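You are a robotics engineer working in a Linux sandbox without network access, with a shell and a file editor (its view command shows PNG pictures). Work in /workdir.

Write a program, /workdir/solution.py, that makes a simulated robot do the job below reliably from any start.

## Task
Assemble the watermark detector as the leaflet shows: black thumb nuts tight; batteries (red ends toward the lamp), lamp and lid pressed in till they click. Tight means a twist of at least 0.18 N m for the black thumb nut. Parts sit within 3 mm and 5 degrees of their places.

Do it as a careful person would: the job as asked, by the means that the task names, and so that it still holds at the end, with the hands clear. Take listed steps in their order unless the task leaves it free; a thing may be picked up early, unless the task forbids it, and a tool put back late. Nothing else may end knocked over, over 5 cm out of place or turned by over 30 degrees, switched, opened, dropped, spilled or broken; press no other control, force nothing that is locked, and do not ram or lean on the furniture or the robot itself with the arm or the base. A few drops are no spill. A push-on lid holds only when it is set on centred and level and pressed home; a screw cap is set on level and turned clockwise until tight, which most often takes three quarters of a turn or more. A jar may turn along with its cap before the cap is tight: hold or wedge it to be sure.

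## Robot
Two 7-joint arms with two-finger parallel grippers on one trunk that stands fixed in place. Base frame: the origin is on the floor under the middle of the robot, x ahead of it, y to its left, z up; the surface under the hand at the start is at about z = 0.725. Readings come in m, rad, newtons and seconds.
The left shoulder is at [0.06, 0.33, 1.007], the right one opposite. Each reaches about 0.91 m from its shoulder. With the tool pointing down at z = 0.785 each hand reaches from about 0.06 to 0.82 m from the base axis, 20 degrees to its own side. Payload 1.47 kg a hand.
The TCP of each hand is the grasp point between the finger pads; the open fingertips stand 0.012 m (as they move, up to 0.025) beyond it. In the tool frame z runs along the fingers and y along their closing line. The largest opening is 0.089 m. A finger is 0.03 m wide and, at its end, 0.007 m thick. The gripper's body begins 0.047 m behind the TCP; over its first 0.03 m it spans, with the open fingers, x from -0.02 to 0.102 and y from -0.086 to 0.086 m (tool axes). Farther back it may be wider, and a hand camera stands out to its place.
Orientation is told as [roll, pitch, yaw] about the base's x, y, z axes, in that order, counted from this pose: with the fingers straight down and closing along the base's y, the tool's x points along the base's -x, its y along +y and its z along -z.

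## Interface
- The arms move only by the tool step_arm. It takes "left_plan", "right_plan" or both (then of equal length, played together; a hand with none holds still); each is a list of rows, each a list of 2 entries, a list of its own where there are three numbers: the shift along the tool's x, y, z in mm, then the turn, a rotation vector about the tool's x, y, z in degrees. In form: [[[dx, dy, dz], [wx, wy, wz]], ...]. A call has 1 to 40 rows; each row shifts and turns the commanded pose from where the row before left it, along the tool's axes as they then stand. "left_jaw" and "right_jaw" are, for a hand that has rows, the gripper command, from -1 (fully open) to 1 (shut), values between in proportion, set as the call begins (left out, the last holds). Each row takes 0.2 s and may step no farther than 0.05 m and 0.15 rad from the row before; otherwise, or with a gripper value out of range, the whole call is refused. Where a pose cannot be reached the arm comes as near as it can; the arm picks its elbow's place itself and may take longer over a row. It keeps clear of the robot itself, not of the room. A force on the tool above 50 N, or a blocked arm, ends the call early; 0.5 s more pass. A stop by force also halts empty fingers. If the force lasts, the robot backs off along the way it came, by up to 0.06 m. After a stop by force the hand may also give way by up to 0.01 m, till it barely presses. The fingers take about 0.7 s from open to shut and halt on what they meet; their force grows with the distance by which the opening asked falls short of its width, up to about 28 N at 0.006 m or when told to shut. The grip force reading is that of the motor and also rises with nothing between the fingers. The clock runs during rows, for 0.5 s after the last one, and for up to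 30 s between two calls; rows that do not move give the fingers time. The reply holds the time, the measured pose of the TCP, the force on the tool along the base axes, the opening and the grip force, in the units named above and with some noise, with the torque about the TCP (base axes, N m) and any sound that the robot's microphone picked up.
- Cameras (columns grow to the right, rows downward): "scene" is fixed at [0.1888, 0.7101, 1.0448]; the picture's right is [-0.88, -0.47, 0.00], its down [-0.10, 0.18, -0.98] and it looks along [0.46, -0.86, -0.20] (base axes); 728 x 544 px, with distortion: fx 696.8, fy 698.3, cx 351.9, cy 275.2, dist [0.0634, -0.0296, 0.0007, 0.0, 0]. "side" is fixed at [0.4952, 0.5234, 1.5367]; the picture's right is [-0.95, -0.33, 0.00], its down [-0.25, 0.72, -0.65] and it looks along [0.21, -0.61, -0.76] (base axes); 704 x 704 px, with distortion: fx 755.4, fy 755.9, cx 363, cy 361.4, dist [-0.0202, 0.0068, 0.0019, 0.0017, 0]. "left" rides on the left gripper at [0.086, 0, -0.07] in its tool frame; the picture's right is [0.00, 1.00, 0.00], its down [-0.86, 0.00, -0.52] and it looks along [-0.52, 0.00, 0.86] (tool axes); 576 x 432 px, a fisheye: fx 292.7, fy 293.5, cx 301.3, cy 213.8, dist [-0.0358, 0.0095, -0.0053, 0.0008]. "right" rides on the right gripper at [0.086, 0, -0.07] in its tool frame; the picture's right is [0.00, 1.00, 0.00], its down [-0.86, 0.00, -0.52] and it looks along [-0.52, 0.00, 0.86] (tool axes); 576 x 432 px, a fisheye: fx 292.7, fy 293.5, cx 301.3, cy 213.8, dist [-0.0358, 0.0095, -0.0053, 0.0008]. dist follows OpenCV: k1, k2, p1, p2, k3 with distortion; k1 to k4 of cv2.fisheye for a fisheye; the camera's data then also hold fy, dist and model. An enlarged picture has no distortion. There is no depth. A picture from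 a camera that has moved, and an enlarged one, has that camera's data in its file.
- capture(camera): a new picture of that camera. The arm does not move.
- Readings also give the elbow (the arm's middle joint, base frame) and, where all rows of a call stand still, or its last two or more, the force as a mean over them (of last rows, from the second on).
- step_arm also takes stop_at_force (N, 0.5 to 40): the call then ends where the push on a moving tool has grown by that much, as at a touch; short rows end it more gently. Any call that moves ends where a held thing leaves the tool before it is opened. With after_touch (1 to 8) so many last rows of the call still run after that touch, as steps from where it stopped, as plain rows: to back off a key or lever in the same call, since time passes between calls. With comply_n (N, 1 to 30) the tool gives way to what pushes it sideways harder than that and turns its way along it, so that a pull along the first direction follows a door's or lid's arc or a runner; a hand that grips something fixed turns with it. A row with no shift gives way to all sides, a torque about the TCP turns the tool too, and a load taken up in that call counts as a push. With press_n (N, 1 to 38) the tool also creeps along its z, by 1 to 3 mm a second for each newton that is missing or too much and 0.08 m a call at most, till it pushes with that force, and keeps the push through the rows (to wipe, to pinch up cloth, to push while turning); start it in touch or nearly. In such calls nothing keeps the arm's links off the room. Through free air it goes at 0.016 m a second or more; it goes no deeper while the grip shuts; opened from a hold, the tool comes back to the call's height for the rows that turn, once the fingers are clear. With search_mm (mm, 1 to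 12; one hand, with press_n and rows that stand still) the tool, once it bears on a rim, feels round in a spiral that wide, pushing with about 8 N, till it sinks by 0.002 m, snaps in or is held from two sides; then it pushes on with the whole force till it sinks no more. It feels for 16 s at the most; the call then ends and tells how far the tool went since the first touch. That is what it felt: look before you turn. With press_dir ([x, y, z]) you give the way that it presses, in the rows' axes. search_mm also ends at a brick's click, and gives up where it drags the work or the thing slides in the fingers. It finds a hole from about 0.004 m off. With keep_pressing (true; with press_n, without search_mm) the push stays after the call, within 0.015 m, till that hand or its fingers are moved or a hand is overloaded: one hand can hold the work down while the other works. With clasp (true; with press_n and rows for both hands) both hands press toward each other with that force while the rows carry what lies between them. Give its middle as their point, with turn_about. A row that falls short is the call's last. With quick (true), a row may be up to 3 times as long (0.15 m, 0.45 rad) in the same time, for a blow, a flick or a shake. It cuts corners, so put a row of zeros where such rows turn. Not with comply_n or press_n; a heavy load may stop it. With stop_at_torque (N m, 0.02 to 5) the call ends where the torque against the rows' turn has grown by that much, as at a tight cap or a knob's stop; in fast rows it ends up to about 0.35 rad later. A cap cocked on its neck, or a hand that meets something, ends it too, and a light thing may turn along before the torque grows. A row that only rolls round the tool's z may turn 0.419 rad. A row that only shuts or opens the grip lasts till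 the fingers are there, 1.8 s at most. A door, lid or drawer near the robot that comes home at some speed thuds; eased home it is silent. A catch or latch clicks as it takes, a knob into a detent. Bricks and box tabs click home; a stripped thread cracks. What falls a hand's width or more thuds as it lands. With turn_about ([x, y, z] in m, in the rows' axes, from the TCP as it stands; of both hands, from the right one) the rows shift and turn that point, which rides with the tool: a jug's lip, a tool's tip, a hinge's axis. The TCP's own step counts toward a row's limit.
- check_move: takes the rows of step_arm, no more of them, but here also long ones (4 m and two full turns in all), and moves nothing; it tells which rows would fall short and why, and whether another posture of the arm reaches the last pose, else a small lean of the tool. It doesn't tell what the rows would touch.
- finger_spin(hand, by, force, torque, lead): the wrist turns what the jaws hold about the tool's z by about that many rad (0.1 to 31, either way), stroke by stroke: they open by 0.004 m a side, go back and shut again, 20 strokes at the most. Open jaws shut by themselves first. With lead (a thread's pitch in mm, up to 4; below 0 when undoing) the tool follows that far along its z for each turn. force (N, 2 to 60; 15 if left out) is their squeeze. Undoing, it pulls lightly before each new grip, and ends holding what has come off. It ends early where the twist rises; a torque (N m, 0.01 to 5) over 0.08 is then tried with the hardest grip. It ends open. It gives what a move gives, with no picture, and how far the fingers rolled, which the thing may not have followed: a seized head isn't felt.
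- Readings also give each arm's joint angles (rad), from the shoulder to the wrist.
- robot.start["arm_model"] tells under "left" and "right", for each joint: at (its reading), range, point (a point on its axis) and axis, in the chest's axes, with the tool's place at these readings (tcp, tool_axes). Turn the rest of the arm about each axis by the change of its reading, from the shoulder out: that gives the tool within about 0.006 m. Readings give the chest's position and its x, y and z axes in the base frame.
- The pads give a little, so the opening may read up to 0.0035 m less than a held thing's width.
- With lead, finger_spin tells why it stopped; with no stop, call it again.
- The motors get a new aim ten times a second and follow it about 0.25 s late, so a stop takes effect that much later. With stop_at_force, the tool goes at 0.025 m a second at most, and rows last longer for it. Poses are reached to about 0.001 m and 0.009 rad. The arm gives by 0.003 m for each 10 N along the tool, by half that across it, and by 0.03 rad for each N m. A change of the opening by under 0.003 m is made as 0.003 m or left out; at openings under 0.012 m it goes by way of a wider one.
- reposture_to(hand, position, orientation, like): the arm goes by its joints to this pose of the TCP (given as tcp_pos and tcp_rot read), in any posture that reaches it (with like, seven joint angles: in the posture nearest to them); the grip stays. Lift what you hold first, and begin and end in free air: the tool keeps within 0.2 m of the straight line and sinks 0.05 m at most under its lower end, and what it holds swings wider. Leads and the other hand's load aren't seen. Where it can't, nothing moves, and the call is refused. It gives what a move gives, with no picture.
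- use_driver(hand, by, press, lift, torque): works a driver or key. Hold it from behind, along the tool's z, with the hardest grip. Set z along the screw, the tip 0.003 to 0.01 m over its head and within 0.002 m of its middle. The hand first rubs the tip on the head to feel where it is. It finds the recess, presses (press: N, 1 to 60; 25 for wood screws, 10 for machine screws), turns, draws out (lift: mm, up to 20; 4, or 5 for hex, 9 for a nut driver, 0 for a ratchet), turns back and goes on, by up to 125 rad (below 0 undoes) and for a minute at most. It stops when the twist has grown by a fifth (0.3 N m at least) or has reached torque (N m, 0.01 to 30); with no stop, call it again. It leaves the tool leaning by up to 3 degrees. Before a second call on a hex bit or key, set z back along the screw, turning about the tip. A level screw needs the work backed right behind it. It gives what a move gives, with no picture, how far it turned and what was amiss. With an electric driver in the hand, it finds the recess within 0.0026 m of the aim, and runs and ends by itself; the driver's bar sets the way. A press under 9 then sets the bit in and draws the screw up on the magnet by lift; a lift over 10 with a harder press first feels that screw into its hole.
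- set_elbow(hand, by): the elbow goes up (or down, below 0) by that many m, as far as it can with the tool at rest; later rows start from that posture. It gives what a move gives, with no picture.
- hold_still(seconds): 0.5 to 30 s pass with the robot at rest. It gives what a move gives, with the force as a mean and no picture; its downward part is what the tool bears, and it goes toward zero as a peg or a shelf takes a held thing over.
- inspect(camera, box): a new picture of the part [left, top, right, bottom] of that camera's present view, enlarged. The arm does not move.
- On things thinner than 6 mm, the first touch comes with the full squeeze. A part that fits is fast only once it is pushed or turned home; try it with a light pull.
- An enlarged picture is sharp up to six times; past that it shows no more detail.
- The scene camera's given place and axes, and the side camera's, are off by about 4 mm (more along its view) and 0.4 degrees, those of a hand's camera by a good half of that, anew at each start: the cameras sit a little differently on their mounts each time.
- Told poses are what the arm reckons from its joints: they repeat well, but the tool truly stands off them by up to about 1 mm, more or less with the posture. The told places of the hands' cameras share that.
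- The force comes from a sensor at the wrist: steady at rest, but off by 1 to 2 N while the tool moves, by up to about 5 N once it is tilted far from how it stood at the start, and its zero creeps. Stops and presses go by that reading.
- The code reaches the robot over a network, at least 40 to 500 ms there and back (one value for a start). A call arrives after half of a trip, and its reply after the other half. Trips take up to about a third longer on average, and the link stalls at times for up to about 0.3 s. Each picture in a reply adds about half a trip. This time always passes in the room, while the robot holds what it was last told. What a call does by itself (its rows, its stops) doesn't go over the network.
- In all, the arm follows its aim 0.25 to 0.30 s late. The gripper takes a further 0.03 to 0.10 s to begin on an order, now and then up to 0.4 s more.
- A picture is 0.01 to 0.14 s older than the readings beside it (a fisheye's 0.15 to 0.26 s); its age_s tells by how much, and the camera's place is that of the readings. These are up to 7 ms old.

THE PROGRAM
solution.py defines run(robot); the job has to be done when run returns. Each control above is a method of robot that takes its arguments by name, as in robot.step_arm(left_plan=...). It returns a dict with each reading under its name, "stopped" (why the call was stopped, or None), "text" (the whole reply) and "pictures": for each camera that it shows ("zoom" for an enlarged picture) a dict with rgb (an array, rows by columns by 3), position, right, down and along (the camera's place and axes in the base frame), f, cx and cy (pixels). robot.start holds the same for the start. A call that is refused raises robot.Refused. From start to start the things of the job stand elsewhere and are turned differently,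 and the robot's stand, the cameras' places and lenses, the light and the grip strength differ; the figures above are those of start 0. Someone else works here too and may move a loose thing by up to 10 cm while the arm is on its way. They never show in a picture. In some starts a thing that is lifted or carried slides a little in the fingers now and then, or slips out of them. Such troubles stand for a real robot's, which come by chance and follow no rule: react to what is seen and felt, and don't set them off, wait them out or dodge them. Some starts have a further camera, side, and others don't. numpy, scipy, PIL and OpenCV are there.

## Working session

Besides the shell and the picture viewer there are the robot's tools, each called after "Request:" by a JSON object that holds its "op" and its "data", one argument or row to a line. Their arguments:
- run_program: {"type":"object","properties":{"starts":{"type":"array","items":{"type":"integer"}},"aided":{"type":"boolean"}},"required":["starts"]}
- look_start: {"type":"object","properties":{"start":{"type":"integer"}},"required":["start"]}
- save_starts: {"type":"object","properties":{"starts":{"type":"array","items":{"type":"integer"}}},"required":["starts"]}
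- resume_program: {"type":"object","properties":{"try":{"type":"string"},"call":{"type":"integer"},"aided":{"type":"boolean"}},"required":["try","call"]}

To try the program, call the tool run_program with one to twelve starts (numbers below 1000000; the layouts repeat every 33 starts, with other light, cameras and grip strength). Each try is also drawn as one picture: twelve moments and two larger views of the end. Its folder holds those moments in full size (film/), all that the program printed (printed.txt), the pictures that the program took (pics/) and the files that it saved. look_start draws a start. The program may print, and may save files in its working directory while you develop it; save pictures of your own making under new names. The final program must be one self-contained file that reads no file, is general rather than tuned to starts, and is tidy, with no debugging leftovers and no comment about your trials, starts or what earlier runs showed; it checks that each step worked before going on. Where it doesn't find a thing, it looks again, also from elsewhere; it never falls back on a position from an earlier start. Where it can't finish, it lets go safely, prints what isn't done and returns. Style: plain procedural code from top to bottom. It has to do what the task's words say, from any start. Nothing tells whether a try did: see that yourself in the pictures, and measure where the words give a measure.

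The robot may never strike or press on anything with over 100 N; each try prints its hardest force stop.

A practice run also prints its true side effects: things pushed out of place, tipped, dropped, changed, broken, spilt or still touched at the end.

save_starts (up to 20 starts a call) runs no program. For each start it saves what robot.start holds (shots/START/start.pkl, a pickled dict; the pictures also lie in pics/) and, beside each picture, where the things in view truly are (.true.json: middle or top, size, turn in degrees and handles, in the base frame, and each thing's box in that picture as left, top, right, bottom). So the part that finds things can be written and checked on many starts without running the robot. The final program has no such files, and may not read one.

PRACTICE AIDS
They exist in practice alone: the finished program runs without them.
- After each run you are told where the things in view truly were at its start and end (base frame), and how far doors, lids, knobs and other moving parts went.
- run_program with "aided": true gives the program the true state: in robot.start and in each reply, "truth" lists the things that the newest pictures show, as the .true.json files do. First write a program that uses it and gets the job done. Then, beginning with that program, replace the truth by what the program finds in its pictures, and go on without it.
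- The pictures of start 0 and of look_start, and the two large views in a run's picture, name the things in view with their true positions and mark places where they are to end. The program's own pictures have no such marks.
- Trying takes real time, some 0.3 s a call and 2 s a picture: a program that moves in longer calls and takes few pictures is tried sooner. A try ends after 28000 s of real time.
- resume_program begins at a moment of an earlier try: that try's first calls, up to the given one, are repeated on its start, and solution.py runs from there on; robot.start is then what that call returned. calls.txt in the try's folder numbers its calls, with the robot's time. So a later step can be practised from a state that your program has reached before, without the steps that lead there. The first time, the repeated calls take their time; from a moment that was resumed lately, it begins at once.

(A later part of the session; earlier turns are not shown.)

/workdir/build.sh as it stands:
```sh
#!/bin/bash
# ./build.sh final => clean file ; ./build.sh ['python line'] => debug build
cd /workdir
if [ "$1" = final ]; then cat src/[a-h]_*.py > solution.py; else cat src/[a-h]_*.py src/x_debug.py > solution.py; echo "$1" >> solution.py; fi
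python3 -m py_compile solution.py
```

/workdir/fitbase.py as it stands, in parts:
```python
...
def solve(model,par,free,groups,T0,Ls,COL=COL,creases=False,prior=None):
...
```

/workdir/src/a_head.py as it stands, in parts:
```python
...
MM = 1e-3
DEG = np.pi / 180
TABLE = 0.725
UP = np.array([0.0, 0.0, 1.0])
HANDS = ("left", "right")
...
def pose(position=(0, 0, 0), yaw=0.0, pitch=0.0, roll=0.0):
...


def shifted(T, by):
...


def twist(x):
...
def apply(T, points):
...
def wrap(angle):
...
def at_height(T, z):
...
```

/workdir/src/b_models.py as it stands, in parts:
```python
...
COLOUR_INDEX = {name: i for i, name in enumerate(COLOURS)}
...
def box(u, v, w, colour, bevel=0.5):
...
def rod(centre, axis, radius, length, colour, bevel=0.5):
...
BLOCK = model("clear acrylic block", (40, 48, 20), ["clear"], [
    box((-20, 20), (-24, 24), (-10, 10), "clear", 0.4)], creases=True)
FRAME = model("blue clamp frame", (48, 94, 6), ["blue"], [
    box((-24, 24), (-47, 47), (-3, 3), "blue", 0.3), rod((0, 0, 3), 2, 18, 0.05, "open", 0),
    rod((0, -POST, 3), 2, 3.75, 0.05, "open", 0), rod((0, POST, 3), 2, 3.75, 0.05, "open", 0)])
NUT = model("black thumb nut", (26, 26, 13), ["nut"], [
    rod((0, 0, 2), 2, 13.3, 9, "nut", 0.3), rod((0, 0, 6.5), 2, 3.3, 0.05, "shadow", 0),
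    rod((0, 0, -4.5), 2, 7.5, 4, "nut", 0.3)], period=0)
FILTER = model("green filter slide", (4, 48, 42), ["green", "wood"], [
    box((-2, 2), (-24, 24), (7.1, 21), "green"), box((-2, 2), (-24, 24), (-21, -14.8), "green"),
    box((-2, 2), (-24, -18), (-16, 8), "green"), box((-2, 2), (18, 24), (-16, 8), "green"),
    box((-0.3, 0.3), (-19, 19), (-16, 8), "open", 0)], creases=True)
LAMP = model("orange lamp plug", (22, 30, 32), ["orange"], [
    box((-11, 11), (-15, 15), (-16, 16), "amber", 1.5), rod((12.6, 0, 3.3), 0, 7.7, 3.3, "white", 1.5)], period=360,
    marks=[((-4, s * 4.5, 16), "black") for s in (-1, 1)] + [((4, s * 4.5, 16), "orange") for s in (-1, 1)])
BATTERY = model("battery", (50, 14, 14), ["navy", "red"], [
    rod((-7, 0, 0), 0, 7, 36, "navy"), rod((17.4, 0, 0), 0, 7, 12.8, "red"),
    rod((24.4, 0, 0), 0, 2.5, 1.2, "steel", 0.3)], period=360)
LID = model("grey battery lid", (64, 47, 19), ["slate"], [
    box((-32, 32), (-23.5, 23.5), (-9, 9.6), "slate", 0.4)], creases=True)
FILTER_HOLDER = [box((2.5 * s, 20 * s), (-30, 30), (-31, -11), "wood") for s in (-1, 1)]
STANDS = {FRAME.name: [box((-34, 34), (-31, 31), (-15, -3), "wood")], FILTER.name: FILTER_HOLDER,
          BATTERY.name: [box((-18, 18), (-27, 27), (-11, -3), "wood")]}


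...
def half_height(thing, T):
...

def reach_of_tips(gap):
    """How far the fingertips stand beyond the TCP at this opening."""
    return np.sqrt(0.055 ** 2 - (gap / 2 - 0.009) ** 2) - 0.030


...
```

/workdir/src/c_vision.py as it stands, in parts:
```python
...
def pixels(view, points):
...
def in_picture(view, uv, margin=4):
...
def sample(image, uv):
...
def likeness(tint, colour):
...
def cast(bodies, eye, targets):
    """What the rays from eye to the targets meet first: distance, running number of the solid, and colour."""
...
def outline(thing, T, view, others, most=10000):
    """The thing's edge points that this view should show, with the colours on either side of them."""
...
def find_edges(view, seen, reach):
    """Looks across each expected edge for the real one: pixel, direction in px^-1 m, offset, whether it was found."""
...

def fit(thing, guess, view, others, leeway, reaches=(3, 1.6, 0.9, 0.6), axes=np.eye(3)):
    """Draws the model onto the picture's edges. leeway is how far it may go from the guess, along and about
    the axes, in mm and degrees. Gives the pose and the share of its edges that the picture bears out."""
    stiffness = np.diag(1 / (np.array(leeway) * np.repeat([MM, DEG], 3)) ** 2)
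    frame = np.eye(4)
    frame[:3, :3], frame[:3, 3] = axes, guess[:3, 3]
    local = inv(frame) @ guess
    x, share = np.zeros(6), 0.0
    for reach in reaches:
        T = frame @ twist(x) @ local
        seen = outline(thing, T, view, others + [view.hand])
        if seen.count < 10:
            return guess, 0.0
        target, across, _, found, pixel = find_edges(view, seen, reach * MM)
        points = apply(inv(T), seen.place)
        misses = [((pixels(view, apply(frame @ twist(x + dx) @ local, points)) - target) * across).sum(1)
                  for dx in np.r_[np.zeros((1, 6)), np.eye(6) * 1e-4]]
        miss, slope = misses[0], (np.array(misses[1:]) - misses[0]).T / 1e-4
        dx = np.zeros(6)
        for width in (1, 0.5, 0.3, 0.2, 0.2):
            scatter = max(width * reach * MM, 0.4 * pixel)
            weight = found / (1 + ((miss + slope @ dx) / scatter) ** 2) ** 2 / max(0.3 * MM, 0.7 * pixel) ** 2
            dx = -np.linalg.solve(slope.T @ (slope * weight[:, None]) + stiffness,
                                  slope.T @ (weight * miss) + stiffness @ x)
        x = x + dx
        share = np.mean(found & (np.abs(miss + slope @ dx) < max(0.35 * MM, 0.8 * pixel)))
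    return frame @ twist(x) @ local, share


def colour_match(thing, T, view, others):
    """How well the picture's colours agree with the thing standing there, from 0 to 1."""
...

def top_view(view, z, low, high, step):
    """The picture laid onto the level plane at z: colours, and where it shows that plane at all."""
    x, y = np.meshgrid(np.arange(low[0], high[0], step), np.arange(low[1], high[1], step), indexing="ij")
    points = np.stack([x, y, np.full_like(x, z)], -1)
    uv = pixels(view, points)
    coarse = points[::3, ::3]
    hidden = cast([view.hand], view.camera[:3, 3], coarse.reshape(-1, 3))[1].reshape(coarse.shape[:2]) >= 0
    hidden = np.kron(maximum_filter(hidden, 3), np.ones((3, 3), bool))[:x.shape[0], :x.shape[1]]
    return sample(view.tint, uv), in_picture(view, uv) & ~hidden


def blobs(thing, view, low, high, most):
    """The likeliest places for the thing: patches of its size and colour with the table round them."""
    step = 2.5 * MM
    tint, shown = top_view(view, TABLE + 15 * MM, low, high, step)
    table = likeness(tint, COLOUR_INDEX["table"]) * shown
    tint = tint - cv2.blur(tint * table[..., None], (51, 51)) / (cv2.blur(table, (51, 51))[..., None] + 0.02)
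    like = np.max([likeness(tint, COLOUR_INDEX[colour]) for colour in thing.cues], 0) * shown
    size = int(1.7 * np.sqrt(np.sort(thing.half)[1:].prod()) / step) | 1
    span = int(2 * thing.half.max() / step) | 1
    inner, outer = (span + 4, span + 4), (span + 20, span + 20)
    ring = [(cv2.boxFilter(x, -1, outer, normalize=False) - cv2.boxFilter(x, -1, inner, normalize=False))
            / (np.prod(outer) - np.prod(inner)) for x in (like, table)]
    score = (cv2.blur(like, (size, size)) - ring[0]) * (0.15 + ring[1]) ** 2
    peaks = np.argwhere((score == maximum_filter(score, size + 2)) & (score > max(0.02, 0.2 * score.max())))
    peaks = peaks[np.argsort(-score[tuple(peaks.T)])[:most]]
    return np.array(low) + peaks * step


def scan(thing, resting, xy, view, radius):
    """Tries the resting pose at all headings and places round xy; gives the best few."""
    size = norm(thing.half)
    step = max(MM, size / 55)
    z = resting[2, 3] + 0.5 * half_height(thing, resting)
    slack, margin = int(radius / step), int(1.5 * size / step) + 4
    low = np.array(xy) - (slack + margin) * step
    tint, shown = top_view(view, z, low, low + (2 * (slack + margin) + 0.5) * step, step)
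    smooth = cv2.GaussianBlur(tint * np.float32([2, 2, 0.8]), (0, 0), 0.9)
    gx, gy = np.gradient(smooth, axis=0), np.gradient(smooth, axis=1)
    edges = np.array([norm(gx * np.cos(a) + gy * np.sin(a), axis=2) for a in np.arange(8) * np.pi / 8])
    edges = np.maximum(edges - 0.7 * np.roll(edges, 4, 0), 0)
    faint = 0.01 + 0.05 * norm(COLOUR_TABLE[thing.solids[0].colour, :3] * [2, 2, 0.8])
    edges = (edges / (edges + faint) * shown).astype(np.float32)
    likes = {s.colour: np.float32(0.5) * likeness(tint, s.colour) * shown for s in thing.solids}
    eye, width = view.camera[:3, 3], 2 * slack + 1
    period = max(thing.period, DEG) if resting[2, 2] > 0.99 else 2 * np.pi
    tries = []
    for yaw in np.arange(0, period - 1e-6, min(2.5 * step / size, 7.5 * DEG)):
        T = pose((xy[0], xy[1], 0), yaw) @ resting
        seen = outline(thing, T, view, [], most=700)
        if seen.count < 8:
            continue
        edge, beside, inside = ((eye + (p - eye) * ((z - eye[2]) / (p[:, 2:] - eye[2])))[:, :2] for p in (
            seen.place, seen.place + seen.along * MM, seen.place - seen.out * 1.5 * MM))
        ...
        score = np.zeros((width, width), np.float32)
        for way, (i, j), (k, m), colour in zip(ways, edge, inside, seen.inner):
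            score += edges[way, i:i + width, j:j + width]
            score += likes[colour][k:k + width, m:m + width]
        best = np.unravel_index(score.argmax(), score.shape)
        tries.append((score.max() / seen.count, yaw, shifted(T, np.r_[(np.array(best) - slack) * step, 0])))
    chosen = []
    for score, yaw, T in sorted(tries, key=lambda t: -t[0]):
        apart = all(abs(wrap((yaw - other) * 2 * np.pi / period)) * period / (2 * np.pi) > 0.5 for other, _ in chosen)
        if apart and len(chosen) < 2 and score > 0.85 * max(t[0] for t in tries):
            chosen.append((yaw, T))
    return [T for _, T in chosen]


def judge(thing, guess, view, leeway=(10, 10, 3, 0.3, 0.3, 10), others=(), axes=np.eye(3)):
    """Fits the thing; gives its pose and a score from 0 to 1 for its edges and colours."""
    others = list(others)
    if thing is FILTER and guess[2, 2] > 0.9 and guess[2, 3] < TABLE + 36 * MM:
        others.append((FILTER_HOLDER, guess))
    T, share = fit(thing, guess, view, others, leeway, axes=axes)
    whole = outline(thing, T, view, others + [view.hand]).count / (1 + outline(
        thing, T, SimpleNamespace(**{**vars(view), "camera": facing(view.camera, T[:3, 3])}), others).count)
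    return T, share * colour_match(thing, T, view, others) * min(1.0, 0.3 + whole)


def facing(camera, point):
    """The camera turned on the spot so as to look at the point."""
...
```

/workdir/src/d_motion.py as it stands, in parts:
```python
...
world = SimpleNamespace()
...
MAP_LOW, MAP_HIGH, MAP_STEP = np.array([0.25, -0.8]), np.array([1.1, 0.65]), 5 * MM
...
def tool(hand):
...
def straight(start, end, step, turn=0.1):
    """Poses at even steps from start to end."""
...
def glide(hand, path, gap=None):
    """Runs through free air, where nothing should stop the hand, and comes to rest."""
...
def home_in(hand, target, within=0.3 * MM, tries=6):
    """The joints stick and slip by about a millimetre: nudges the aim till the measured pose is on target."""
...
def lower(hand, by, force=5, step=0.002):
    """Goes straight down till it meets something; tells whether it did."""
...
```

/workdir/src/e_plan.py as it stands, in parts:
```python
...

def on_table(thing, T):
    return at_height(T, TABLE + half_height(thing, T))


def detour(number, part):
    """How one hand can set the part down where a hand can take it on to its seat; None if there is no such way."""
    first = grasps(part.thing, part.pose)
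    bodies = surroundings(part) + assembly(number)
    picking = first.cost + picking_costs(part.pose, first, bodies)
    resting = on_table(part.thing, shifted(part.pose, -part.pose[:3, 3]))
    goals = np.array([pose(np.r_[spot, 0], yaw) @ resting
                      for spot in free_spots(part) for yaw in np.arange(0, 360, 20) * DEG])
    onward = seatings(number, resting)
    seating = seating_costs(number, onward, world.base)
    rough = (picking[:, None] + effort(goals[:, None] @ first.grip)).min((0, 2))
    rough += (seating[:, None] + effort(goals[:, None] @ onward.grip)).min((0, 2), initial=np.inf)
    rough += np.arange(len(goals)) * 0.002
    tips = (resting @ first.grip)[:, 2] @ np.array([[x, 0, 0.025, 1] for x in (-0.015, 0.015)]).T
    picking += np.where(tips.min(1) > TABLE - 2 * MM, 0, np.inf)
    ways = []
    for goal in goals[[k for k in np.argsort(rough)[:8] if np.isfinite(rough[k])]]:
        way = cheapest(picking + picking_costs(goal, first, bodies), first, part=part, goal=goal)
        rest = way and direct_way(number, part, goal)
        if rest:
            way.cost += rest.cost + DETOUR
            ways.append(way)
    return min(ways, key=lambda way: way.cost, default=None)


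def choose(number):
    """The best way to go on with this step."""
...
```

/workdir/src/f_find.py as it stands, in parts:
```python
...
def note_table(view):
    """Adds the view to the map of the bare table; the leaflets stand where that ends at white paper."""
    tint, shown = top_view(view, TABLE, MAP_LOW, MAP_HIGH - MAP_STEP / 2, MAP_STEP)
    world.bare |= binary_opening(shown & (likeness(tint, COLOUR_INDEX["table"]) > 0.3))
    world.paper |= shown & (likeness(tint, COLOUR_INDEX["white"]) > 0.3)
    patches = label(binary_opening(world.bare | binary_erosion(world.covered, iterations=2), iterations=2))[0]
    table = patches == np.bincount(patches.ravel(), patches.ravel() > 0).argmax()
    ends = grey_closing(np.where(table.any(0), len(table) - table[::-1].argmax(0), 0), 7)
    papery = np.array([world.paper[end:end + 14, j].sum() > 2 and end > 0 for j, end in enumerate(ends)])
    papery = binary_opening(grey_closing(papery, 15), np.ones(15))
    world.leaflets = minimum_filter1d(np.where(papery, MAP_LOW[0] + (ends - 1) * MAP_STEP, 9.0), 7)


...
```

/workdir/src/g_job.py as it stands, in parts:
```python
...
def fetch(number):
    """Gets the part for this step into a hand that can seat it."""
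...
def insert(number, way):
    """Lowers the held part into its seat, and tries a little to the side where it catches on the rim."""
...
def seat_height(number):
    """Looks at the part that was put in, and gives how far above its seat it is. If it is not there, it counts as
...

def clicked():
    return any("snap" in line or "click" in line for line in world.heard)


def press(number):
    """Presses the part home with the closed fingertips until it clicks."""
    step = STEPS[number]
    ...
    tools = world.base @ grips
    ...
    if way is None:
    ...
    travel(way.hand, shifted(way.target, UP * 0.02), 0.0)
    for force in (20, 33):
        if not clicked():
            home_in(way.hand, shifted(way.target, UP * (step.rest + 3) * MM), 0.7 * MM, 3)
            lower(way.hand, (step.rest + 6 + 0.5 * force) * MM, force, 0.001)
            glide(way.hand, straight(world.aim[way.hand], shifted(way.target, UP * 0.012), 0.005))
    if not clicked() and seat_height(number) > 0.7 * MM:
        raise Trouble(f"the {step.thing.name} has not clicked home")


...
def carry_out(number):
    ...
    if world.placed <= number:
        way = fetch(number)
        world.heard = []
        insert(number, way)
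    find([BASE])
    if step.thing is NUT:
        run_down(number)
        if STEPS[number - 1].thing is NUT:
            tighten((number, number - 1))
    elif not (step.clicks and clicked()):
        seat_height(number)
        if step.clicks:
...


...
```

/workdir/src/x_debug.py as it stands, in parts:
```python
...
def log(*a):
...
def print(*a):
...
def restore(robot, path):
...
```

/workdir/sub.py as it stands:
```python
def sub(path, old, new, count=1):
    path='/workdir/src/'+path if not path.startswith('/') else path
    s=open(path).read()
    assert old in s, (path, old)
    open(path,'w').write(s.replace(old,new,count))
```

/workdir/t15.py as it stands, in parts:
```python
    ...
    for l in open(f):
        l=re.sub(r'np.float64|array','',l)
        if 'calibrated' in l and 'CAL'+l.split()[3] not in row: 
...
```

View /tmp/m.png

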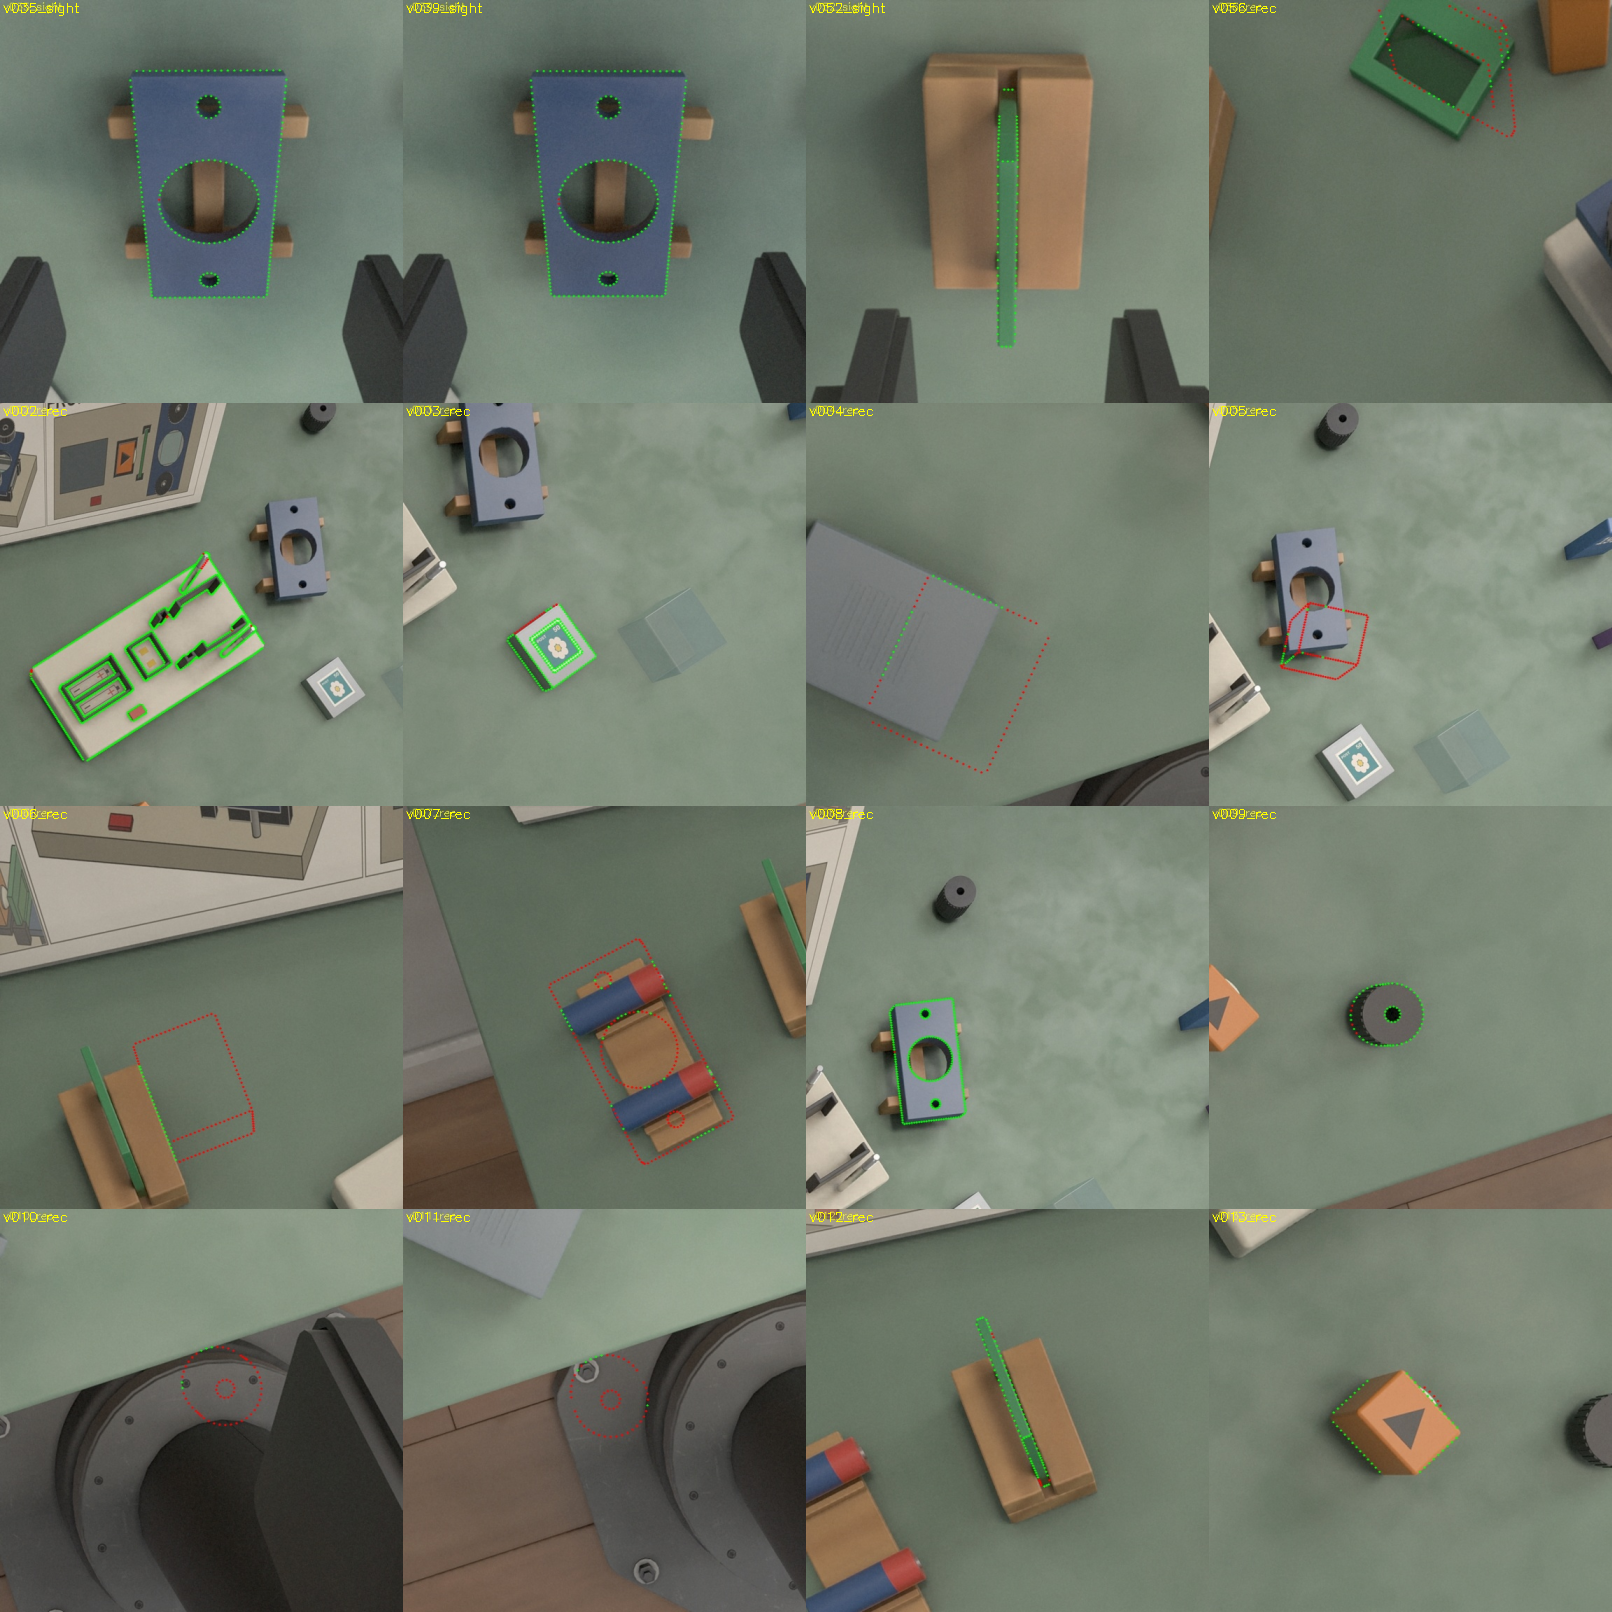

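```bash
cd /workdir && cp -r src src_ctx5 && python3 - <<'EOF'
from sub import sub
sub('g_job.py','''    for force in (20, 33):
        if not clicked():
            home_in(way.hand, shifted(way.target, UP * (step.rest + 3) * MM), 0.7 * MM, 3)
            lower(way.hand, (step.rest + 6 + 0.5 * force) * MM, force, 0.001)
            glide(way.hand, straight(world.aim[way.hand], shifted(way.target, UP * 0.012), 0.005))
    if not clicked() and seat_height(number) > 0.7 * MM:
''','''    world.heard = []
    for force in (20, 33):
        home_in(way.hand, shifted(way.target, UP * (step.rest + 3) * MM), 0.7 * MM, 3)
        lower(way.hand, (step.rest + 6 + 0.5 * force) * MM, force, 0.001)
        glide(way.hand, straight(world.aim[way.hand], shifted(way.target, UP * 0.012), 0.005))
        if any("snap" in line or "click" in line for line in world.heard):
            return
    if seat_height(number) > 0.7 * MM:
''')
sub('g_job.py','''def clicked():
    return any("snap" in line or "click" in line for line in world.heard)


''','')
sub('g_job.py','''        way = fetch(number)
        world.heard = []
        insert(number, way)
''','''        insert(number, fetch(number))
''')
sub('g_job.py','''    elif not (step.clicks and clicked()):
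''','''    else:
''')
EOF
grep "CHECKPOINT 9" runs/026_start7/log.txt; ./build.sh 'RESUME="026_start7/cp_9.pk"'
```

```text
[758 #442] CHECKPOINT 9 call 442
```

Request:
{"op": "resume_program", "data": {
  "try": "026_start7",
  "call": 442
}}

```text
start 7: the program ran to its end; ended at 806 s after 26 calls; force stops 0; side effects: none; picture: runs/027_start7/film.png
truly, at the start (base frame, m): detector base middle [0.554, 0.089, 0.758], turned -56.0 degrees; stamp plate middle [0.57, -0.08, 0.729], turned -93.0 degrees; clear acrylic block middle [0.574, -0.223, 0.735], turned -92.0 degrees; blue clamp frame middle [0.655, -0.157, 0.74], turned -82.0 degrees; green filter slide middle [0.744, 0.215, 0.756], turned -86.0 degrees; black thumb nut middle [0.69, -0.058, 0.731], turned 40.0 degrees; black thumb nut middle [0.682, -0.264, 0.731], turned -109.0 degrees; orange lamp plug middle [0.645, 0.237, 0.741], turned -78.0 degrees; battery middle [0.709, 0.327, 0.736], turned -88.0 degrees; battery middle [0.76, 0.329, 0.736], turned -88.0 degrees; grey battery lid middle [0.479, 0.312, 0.734], turned 16.0 degrees; frame rest middle [0.655, -0.157, 0.731], turned -82.0 degrees; orange index tab middle [0.52, -0.355, 0.738], turned -99.0 degrees; filter holder middle [0.744, 0.215, 0.735], turned 4.0 degrees; battery rest middle [0.734, 0.328, 0.729], turned -88.0 degrees; purple index tab middle [0.595, -0.355, 0.738], turned -82.0 degrees
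truly, at the end (base frame, m): detector base middle [0.556, 0.09, 0.758], turned -56.0 degrees; stamp plate middle [0.591, 0.038, 0.751], turned -56.0 degrees; clear acrylic block middle [0.591, 0.038, 0.765], turned -56.0 degrees; blue clamp frame middle [0.591, 0.038, 0.778], turned -55.0 degrees; green filter slide middle [0.57, 0.07, 0.768], turned -56.0 degrees; black thumb nut middle [0.622, 0.058, 0.787], turned -3.0 degrees; black thumb nut middle [0.56, 0.017, 0.787], turned -62.0 degrees; orange lamp plug middle [0.556, 0.09, 0.763], turned -56.0 degrees; battery middle [0.514, 0.136, 0.754], turned -56.0 degrees; battery middle [0.53, 0.146, 0.754], turned -57.0 degrees; grey battery lid middle [0.522, 0.141, 0.756], turned -56.0 degrees; green index tab middle [0.52, -0.42, 0.738], turned -88.0 degrees; orange index tab middle [0.52, -0.355, 0.738], turned -99.0 degrees; comb rail middle [0.59, -0.493, 0.759], turned 0.0 degrees; comb rail middle [0.59, -0.537, 0.759], turned 0.0 degrees; red index tab middle [0.595, -0.42, 0.738], turned -83.0 degrees
[803 p10] The detector is assembled.
```

```bash
cd /workdir && grep -E "lowered|play|seat_h" runs/027_start7/log.txt | sed 's/np.float64//g; s/array//g; s/  */ /g' | cut -c1-260
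```

```text
[787 #457] lowered False (0.0175,) tcp [523.2 139.4 777.9] F [-1.5, -0.1, 2.7] T [0.04, -0.03, -0.02] gap 0.0472 gf 27.5 j7 0.34 [0.18 0.39 1.28 0.26 0.13 0.1 ]
[791 #461] seat_height 0.7612 v005_seat grey battery lid [0.88 0.88] at [522.78 139.99 756.97] -57 base 0.96
[801 #466] play left 18 {'stop_at_force': 20} tcp [522.9 139.4 790.2] F [-1.1, -0.2, 0.5] T [0.07, -0.1, -0.03] gap 0.0 gf 22.4 j7 0.37 ['heard: snap', 'stopped in row 15 (left hand): the force on the tool changed by as much as was asked; the commanded pose no
[801 #466] lowered True (0.0175, 20, 0.001) tcp [522.9 139.4 790.2] F [-1.1, -0.2, 0.5] T [0.07, -0.1, -0.03] gap 0.0 gf 22.4 j7 0.37 
```

```bash
cd /workdir && cat > /tmp/e.py <<'EOF'

def run(robot):
    restore(robot, "026_start7/cp_9.pk")
    world.reading = robot.start
    world.aim = {h: tool(h) for h in HANDS}
    world.placed, world.loose = 10, []
    try:
        log("h", seat_height(9))
        press(9)
        log("h", seat_height(9))
        press(9)
    except Exception:
        print(traceback.format_exc()[-900:])
EOF
./build.sh "$(cat /tmp/e.py)"
```

```text
(no output)
```

Request:
{"op": "resume_program", "data": {
  "try": "026_start7",
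  "call": 459
}}

```text
start 7: the program ran to its end; ended at 812 s after 13 calls; force stops 0; side effects: none; picture: runs/028_start7/film.png
truly, at the start (base frame, m): detector base middle [0.554, 0.089, 0.758], turned -56.0 degrees; stamp plate middle [0.57, -0.08, 0.729], turned -93.0 degrees; clear acrylic block middle [0.574, -0.223, 0.735], turned -92.0 degrees; blue clamp frame middle [0.655, -0.157, 0.74], turned -82.0 degrees; green filter slide middle [0.744, 0.215, 0.756], turned -86.0 degrees; black thumb nut middle [0.69, -0.058, 0.731], turned 40.0 degrees; black thumb nut middle [0.682, -0.264, 0.731], turned -109.0 degrees; orange lamp plug middle [0.645, 0.237, 0.741], turned -78.0 degrees; battery middle [0.709, 0.327, 0.736], turned -88.0 degrees; battery middle [0.76, 0.329, 0.736], turned -88.0 degrees; grey battery lid middle [0.479, 0.312, 0.734], turned 16.0 degrees; frame rest middle [0.655, -0.157, 0.731], turned -82.0 degrees; orange index tab middle [0.52, -0.355, 0.738], turned -99.0 degrees; filter holder middle [0.744, 0.215, 0.735], turned 4.0 degrees; battery rest middle [0.734, 0.328, 0.729], turned -88.0 degrees; purple index tab middle [0.595, -0.355, 0.738], turned -82.0 degrees
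truly, at the end (base frame, m): detector base middle [0.556, 0.09, 0.758], turned -56.0 degrees; stamp plate middle [0.591, 0.038, 0.751], turned -56.0 degrees; clear acrylic block middle [0.591, 0.038, 0.765], turned -56.0 degrees; blue clamp frame middle [0.591, 0.038, 0.778], turned -55.0 degrees; green filter slide middle [0.57, 0.07, 0.768], turned -56.0 degrees; black thumb nut middle [0.622, 0.058, 0.787], turned -3.0 degrees; black thumb nut middle [0.56, 0.017, 0.787], turned -62.0 degrees; orange lamp plug middle [0.556, 0.09, 0.763], turned -56.0 degrees; battery middle [0.514, 0.136, 0.754], turned -56.0 degrees; battery middle [0.53, 0.146, 0.754], turned -57.0 degrees; grey battery lid middle [0.523, 0.141, 0.758], turned -56.0 degrees; filter holder middle [0.744, 0.215, 0.735], turned 4.0 degrees; green index tab middle [0.52, -0.42, 0.738], turned -88.0 degrees; battery rest middle [0.734, 0.327, 0.729], turned -88.0 degrees; orange index tab middle [0.52, -0.355, 0.738], turned -99.0 degrees; frame rest middle [0.656, -0.157, 0.731], turned -82.0 degrees
[812 p10] Traceback (most recent call last):
  File "solution.py", line 1821, in run
    press(9)
    ~~~~~^^^
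  File "solution.py", line 1442, in press
    raise Trouble(f"the {step.thing.name} has not clicked home")
<run_path>.Trouble: the grey battery lid has not clicked home
```

```bash
cd /workdir && grep -E "lowered|play|seat_h" runs/028_start7/log.txt | sed 's/np.float64//g; s/array//g; s/  */ /g' | cut -c1-260
```

```text
[791 #444] seat_height 0.9441 v001_seat grey battery lid [0.87 0.87] at [522.96 139.84 757.18] -56 base 0.95
[798 #447] play left 18 {'stop_at_force': 20} tcp [523.1 140. 791.5] F [-1.5, 0.1, 1.1] T [0.05, -0.11, -0.03] gap 0.0 gf 21.8 j7 0.37 ['stopped in row 14 (left hand): the force on the tool changed by as much as was asked; the commanded pose now l']
[798 #447] lowered True (0.0175, 20, 0.001) tcp [523.1 140. 791.5] F [-1.5, 0.1, 1.1] T [0.05, -0.11, -0.03] gap 0.0 gf 21.8 j7 0.37 
[808 #452] play left 24 {'stop_at_force': 33} tcp [523. 139.8 791.3] F [-2.0, 0.5, 2.4] T [0.06, -0.03, -0.02] gap 0.0 gf 22.2 j7 0.37 ['stopped in row 20 (left hand): the force on the tool changed by as much as was asked; the commanded pose now l']
[808 #452] lowered True (0.024, 33, 0.001) tcp [523. 139.8 791.3] F [-2.0, 0.5, 2.4] T [0.06, -0.03, -0.02] gap 0.0 gf 22.2 j7 0.37 
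[812 #455] seat_height 0.9318 v002_seat grey battery lid [0.88 0.88] at [523.03 139.8 757.43] -56 base 0.94
```

```bash
cd /workdir
python3 - <<'EOF'
from sub import sub
# ---- models
sub('b_models.py','''    rod((0, 0, -4.5), 2, 7.5, 4, "nut", 0.3)], period=0)''','''    rod((0, 0, -4.5), 2, 7.5, 4, "nut", 0.3), rod((0, 0, -6.5), 2, 3.3, 0.05, "shadow", 0)], period=0)''')
sub('b_models.py','''    box((-32, 32), (-23.5, 23.5), (-9, 9.6), "slate", 0.4)], creases=True)
FILTER_HOLDER = [box((2.5 * s, 20 * s), (-30, 30), (-31, -11), "wood") for s in (-1, 1)]
STANDS = {FRAME.name: [box((-34, 34), (-31, 31), (-15, -3), "wood")], FILTER.name: FILTER_HOLDER,
          BATTERY.name: [box((-18, 18), (-27, 27), (-11, -3), "wood")]}
''','''    box((-32, 32), (-23.5, 23.5), (-9, 9.6), "slate", 0.4), box((-29, 29), (-20.5, 20.5), (-9.05, -9), "open", 0)],
    creases=True)
STANDS = {
    FRAME.name: [box((-34, 34), (23 * s, 31 * s), (-15, -3), "wood") for s in (-1, 1)] + [
        box((-5, 5), (-23, 23), (-15, -3), "wood")],
    FILTER.name: [box((2.5 * s, 20 * s), (-30, 30), (-31, -11), "wood") for s in (-1, 1)],
    BATTERY.name: [box((-18, 18), (-26, 26), (-11, -4), "wood")],
}
''')
sub('b_models.py','''def reach_of_tips(gap):''','''def on_table(thing, T):
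    return at_height(T, TABLE + half_height(thing, T))


def sides(thing):
    """The thing on the table with each of its sides up, but for the lamp standing on its lens."""
    turns = [pose(roll=k * np.pi / 2) for k in range(4)] + [pose(pitch=-np.pi / 2), pose(pitch=np.pi / 2)]
    return [on_table(thing, turn) for turn in turns[:5 if thing is LAMP else 6]]


def symmetries(thing):
    """The turns that leave the thing as it was."""
    if thing is NUT:
        return [pose(yaw=a) for a in np.arange(0, 360, 30) * DEG]
    if thing is BATTERY:
        return [pose(roll=a) for a in np.arange(0, 360, 15) * DEG]
    return [pose(yaw=yaw, roll=roll) for yaw in ([0] if thing is LAMP else [0, np.pi])
            for roll in ([0, np.pi] if thing in (BLOCK, FRAME) else [0])]


def distinct(thing, poses):
    """Those of the poses that have, as far as can be told, a different side of the thing up."""
    turns, kept = np.array(symmetries(thing))[:, :3, :3], []
    for T in poses:
        if all((turns @ T[2, :3] @ other[2, :3]).max() < np.cos(16 * DEG) for other in kept):
            kept.append(T)
    return kept


def reach_of_tips(gap):''')
# ---- vision
sub('c_vision.py','''def fit(thing, guess, view, others, leeway, reaches=(3, 1.6, 0.9, 0.6), axes=np.eye(3)):
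    """Draws the model onto the picture's edges. leeway is how far it may go from the guess, along and about
    the axes, in mm and degrees. Gives the pose and the share of its edges that the picture bears out."""''','''def fit(thing, guess, views, others, leeway, reaches=(3, 1.6, 0.9, 0.6), axes=np.eye(3)):
    """Draws the model onto the pictures' edges. leeway is how far it may go from the guess, along and about
    the axes, in mm and degrees. Gives the pose and the share of its edges that the pictures bear out."""''')
sub('c_vision.py','''        T = frame @ twist(x) @ local
        seen = outline(thing, T, view, others + [view.hand])
        if seen.count < 10:
            return guess, 0.0
        target, across, _, found, pixel = find_edges(view, seen, reach * MM)
        points = apply(inv(T), seen.place)
        misses = [((pixels(view, apply(frame @ twist(x + dx) @ local, points)) - target) * across).sum(1)
                  for dx in np.r_[np.zeros((1, 6)), np.eye(6) * 1e-4]]
        miss, slope = misses[0], (np.array(misses[1:]) - misses[0]).T / 1e-4
        dx = np.zeros(6)
        for width in (1, 0.5, 0.3, 0.2, 0.2):
            scatter = max(width * reach * MM, 0.4 * pixel)
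            weight = found / (1 + ((miss + slope @ dx) / scatter) ** 2) ** 2 / max(0.3 * MM, 0.7 * pixel) ** 2
            dx = -np.linalg.solve(slope.T @ (slope * weight[:, None]) + stiffness,
                                  slope.T @ (weight * miss) + stiffness @ x)
        x = x + dx
        share = np.mean(found & (np.abs(miss + slope @ dx) < max(0.35 * MM, 0.8 * pixel)))
''','''        T, columns = frame @ twist(x) @ local, []
        for view in views:
            seen = outline(thing, T, view, others + [view.hand])
            if seen.count < 10:
                return guess, 0.0
            target, across, _, found, pixel = find_edges(view, seen, reach * MM)
            points = apply(inv(T), seen.place)
            columns.append([found, np.full(seen.count, pixel)] + [
                ((pixels(view, apply(frame @ twist(x + dx) @ local, points)) - target) * across).sum(1)
                for dx in np.r_[np.zeros((1, 6)), np.eye(6) * 1e-4]])
        found, pixel, miss, *moved = np.concatenate(columns, 1)
        slope, dx = (np.array(moved) - miss).T / 1e-4, np.zeros(6)
        for width in (1, 0.5, 0.3, 0.2, 0.2):
            scatter = np.maximum(width * reach * MM, 0.4 * pixel)
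            weight = found / (1 + ((miss + slope @ dx) / scatter) ** 2) ** 2 / np.maximum(0.3 * MM, 0.7 * pixel) ** 2
            dx = -np.linalg.solve(slope.T @ (slope * weight[:, None]) + stiffness,
                                  slope.T @ (weight * miss) + stiffness @ x)
        x = x + dx
        share = np.mean(found * (np.abs(miss + slope @ dx) < np.maximum(0.35 * MM, 0.8 * pixel)))
''')
sub('c_vision.py','''def top_view(view, z, low, high, step):
    """The picture laid onto the level plane at z: colours, and where it shows that plane at all."""
    x, y = np.meshgrid(np.arange(low[0], high[0], step), np.arange(low[1], high[1], step), indexing="ij")
    points = np.stack([x, y, np.full_like(x, z)], -1)
    uv = pixels(view, points)
    coarse = points[::3, ::3]
    hidden = cast([view.hand], view.camera[:3, 3], coarse.reshape(-1, 3))[1].reshape(coarse.shape[:2]) >= 0
    hidden = np.kron(maximum_filter(hidden, 3), np.ones((3, 3), bool))[:x.shape[0], :x.shape[1]]
    return sample(view.tint, uv), in_picture(view, uv) & ~hidden


def blobs(thing, view, low, high, most):
    """The likeliest places for the thing: patches of its size and colour with the table round them."""
    step = 2.5 * MM
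    tint, shown = top_view(view, TABLE + 15 * MM, low, high, step)
    table = likeness(tint, COLOUR_INDEX["table"]) * shown
    tint = tint - cv2.blur(tint * table[..., None], (51, 51)) / (cv2.blur(table, (51, 51))[..., None] + 0.02)
    like = np.max([likeness(tint, COLOUR_INDEX[colour]) for colour in thing.cues], 0) * shown
    size = int(1.7 * np.sqrt(np.sort(thing.half)[1:].prod()) / step) | 1
    span = int(2 * thing.half.max() / step) | 1
    inner, outer = (span + 4, span + 4), (span + 20, span + 20)
    ring = [(cv2.boxFilter(x, -1, outer, normalize=False) - cv2.boxFilter(x, -1, inner, normalize=False))
            / (np.prod(outer) - np.prod(inner)) for x in (like, table)]
    score = (cv2.blur(like, (size, size)) - ring[0]) * (0.15 + ring[1]) ** 2
    peaks = np.argwhere((score == maximum_filter(score, size + 2)) & (score > max(0.02, 0.2 * score.max())))
    peaks = peaks[np.argsort(-score[tuple(peaks.T)])[:most]]
    return np.array(low) + peaks * step


def scan(thing, resting, xy, view, radius):
    """Tries the resting pose at all headings and places round xy; gives the best few."""''','''def plane(z, low, high, step):
    x, y = np.meshgrid(np.arange(low[0], high[0], step), np.arange(low[1], high[1], step), indexing="ij")
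    return np.stack([x, y, np.full_like(x, z)], -1)


def top_view(view, points):
    """The picture laid onto a level plane of points: colours, and where it shows that plane at all."""
    uv, coarse = pixels(view, points), points[::3, ::3]
    hidden = cast([view.hand], view.camera[:3, 3], coarse.reshape(-1, 3))[1].reshape(coarse.shape[:2]) >= 0
    hidden = np.kron(maximum_filter(hidden, 3), np.ones((3, 3), bool))[:uv.shape[0], :uv.shape[1]]
    return sample(view.tint, uv), in_picture(view, uv) & ~hidden


def resemblance(thing, view, points, known):
    """How much each point of the plane looks like the thing, and how much like the table or a known body."""
    tint, shown = top_view(view, points)
    table = likeness(tint, COLOUR_INDEX["table"]) * shown
    tint = tint - cv2.blur(tint * table[..., None], (51, 51)) / (cv2.blur(table, (51, 51))[..., None] + 0.02)
    like = np.max([likeness(tint, COLOUR_INDEX[colour]) for colour in thing.cues], 0) * shown
    _, owner, colour = (x.reshape(shown.shape) for x in cast(known, view.camera[:3, 3], points.reshape(-1, 3)))
    usual = likeness(tint, colour) * (owner >= 0) * shown
    return np.maximum(like - usual, 0), np.maximum(table, usual)


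def blobs(thing, view, low, high, known):
    """The likeliest places for the thing: patches of its size and colour with nothing strange round them."""
    step = 2.5 * MM
    maps = resemblance(thing, view, plane(TABLE + 15 * MM, low, high, step), known)
    size = int(1.7 * np.sqrt(np.sort(thing.half)[1:].prod()) / step) | 1
    span = int(2 * thing.half.max() / step) | 1
    inner, outer = (span + 4, span + 4), (span + 20, span + 20)
    ring = [(cv2.boxFilter(x, -1, outer, normalize=False) - cv2.boxFilter(x, -1, inner, normalize=False))
            / (np.prod(outer) - np.prod(inner)) for x in maps]
    score = (cv2.blur(maps[0], (size, size)) - ring[0]) * (0.15 + ring[1]) ** 2
    peaks = np.argwhere((score == maximum_filter(score, size + 2)) & (score > max(0.02, 0.2 * score.max())))
    return np.array(low) + peaks[np.argsort(-score[tuple(peaks.T)])] * step


def meeting_point(thing, views, xy, known):
    """Where the thing's colours, as seen from several sides, meet in space."""
    step, best = 2 * MM, (-1, None)
    for z in TABLE + np.arange(4, 75, 4) * MM:
        points = plane(z, xy - 0.05, xy + 0.05, step)
        common = np.min([resemblance(thing, view, points, known)[0] for view in views], 0)
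        heap = cv2.GaussianBlur(common, (0, 0), 0.5 * norm(thing.half) / step, borderType=cv2.BORDER_CONSTANT)
        best = max(best, (heap.max(), points.reshape(-1, 3)[heap.argmax()]), key=lambda f: f[0])
    return best[1]


def scan(thing, resting, xy, view, radius):
    """Tries the resting pose at all headings and places round xy; gives the best few with their scores."""''')
sub('c_vision.py','''    tint, shown = top_view(view, z, low, low + (2 * (slack + margin) + 0.5) * step, step)''','''    tint, shown = top_view(view, plane(z, low, low + (2 * (slack + margin) + 0.5) * step, step))''')
sub('c_vision.py','''    period = max(thing.period, DEG) if resting[2, 2] > 0.99 else 2 * np.pi''','''    period = max(thing.period, DEG) if abs(resting[2, 2]) > 0.99 else 2 * np.pi''')
sub('c_vision.py','''        apart = all(abs(wrap((yaw - other) * 2 * np.pi / period)) * period / (2 * np.pi) > 0.5 for other, _ in chosen)
        if apart and len(chosen) < 2 and score > 0.85 * max(t[0] for t in tries):
            chosen.append((yaw, T))
    return [T for _, T in chosen]


def judge(thing, guess, view, leeway=(10, 10, 3, 0.3, 0.3, 10), others=(), axes=np.eye(3)):
    """Fits the thing; gives its pose and a score from 0 to 1 for its edges and colours."""
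    others = list(others)
    if thing is FILTER and guess[2, 2] > 0.9 and guess[2, 3] < TABLE + 36 * MM:
        others.append((FILTER_HOLDER, guess))
    T, share = fit(thing, guess, view, others, leeway, axes=axes)
    whole = outline(thing, T, view, others + [view.hand]).count / (1 + outline(
        thing, T, SimpleNamespace(**{**vars(view), "camera": facing(view.camera, T[:3, 3])}), others).count)
    return T, share * colour_match(thing, T, view, others) * min(1.0, 0.3 + whole)
''','''        apart = all(abs((yaw - other + period / 2) % period - period / 2) > 0.5 for _, other, _ in chosen)
        if apart and len(chosen) < 2 and score > 0.85 * max(t[0] for t in tries):
            chosen.append((score, yaw, T))
    return [(T, score) for score, _, T in chosen]


def judge(thing, guess, views, leeway, others, axes=np.eye(3)):
    """Fits the thing; gives its pose and a score from 0 to 1 for its edges and colours."""
    T, share = fit(thing, guess, views, others, leeway, axes=axes)
    scores = []
    for view in views:
        whole = outline(thing, T, view, others + [view.hand]).count / (1 + outline(
            thing, T, SimpleNamespace(**{**vars(view), "camera": facing(view.camera, T[:3, 3])}), others).count)
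        scores.append(share * colour_match(thing, T, view, others) * min(1.0, 0.3 + whole))
    return T, np.mean(scores)


def best_of(fits):
    return max(fits, key=lambda f: f[1], default=(None, 0.0))
''')
sub('f_find.py','''    tint, shown = top_view(view, TABLE, MAP_LOW, MAP_HIGH - MAP_STEP / 2, MAP_STEP)''','''    tint, shown = top_view(view, plane(TABLE, MAP_LOW, MAP_HIGH - MAP_STEP / 2, MAP_STEP))''')
EOF
```

```text
(no output)
```

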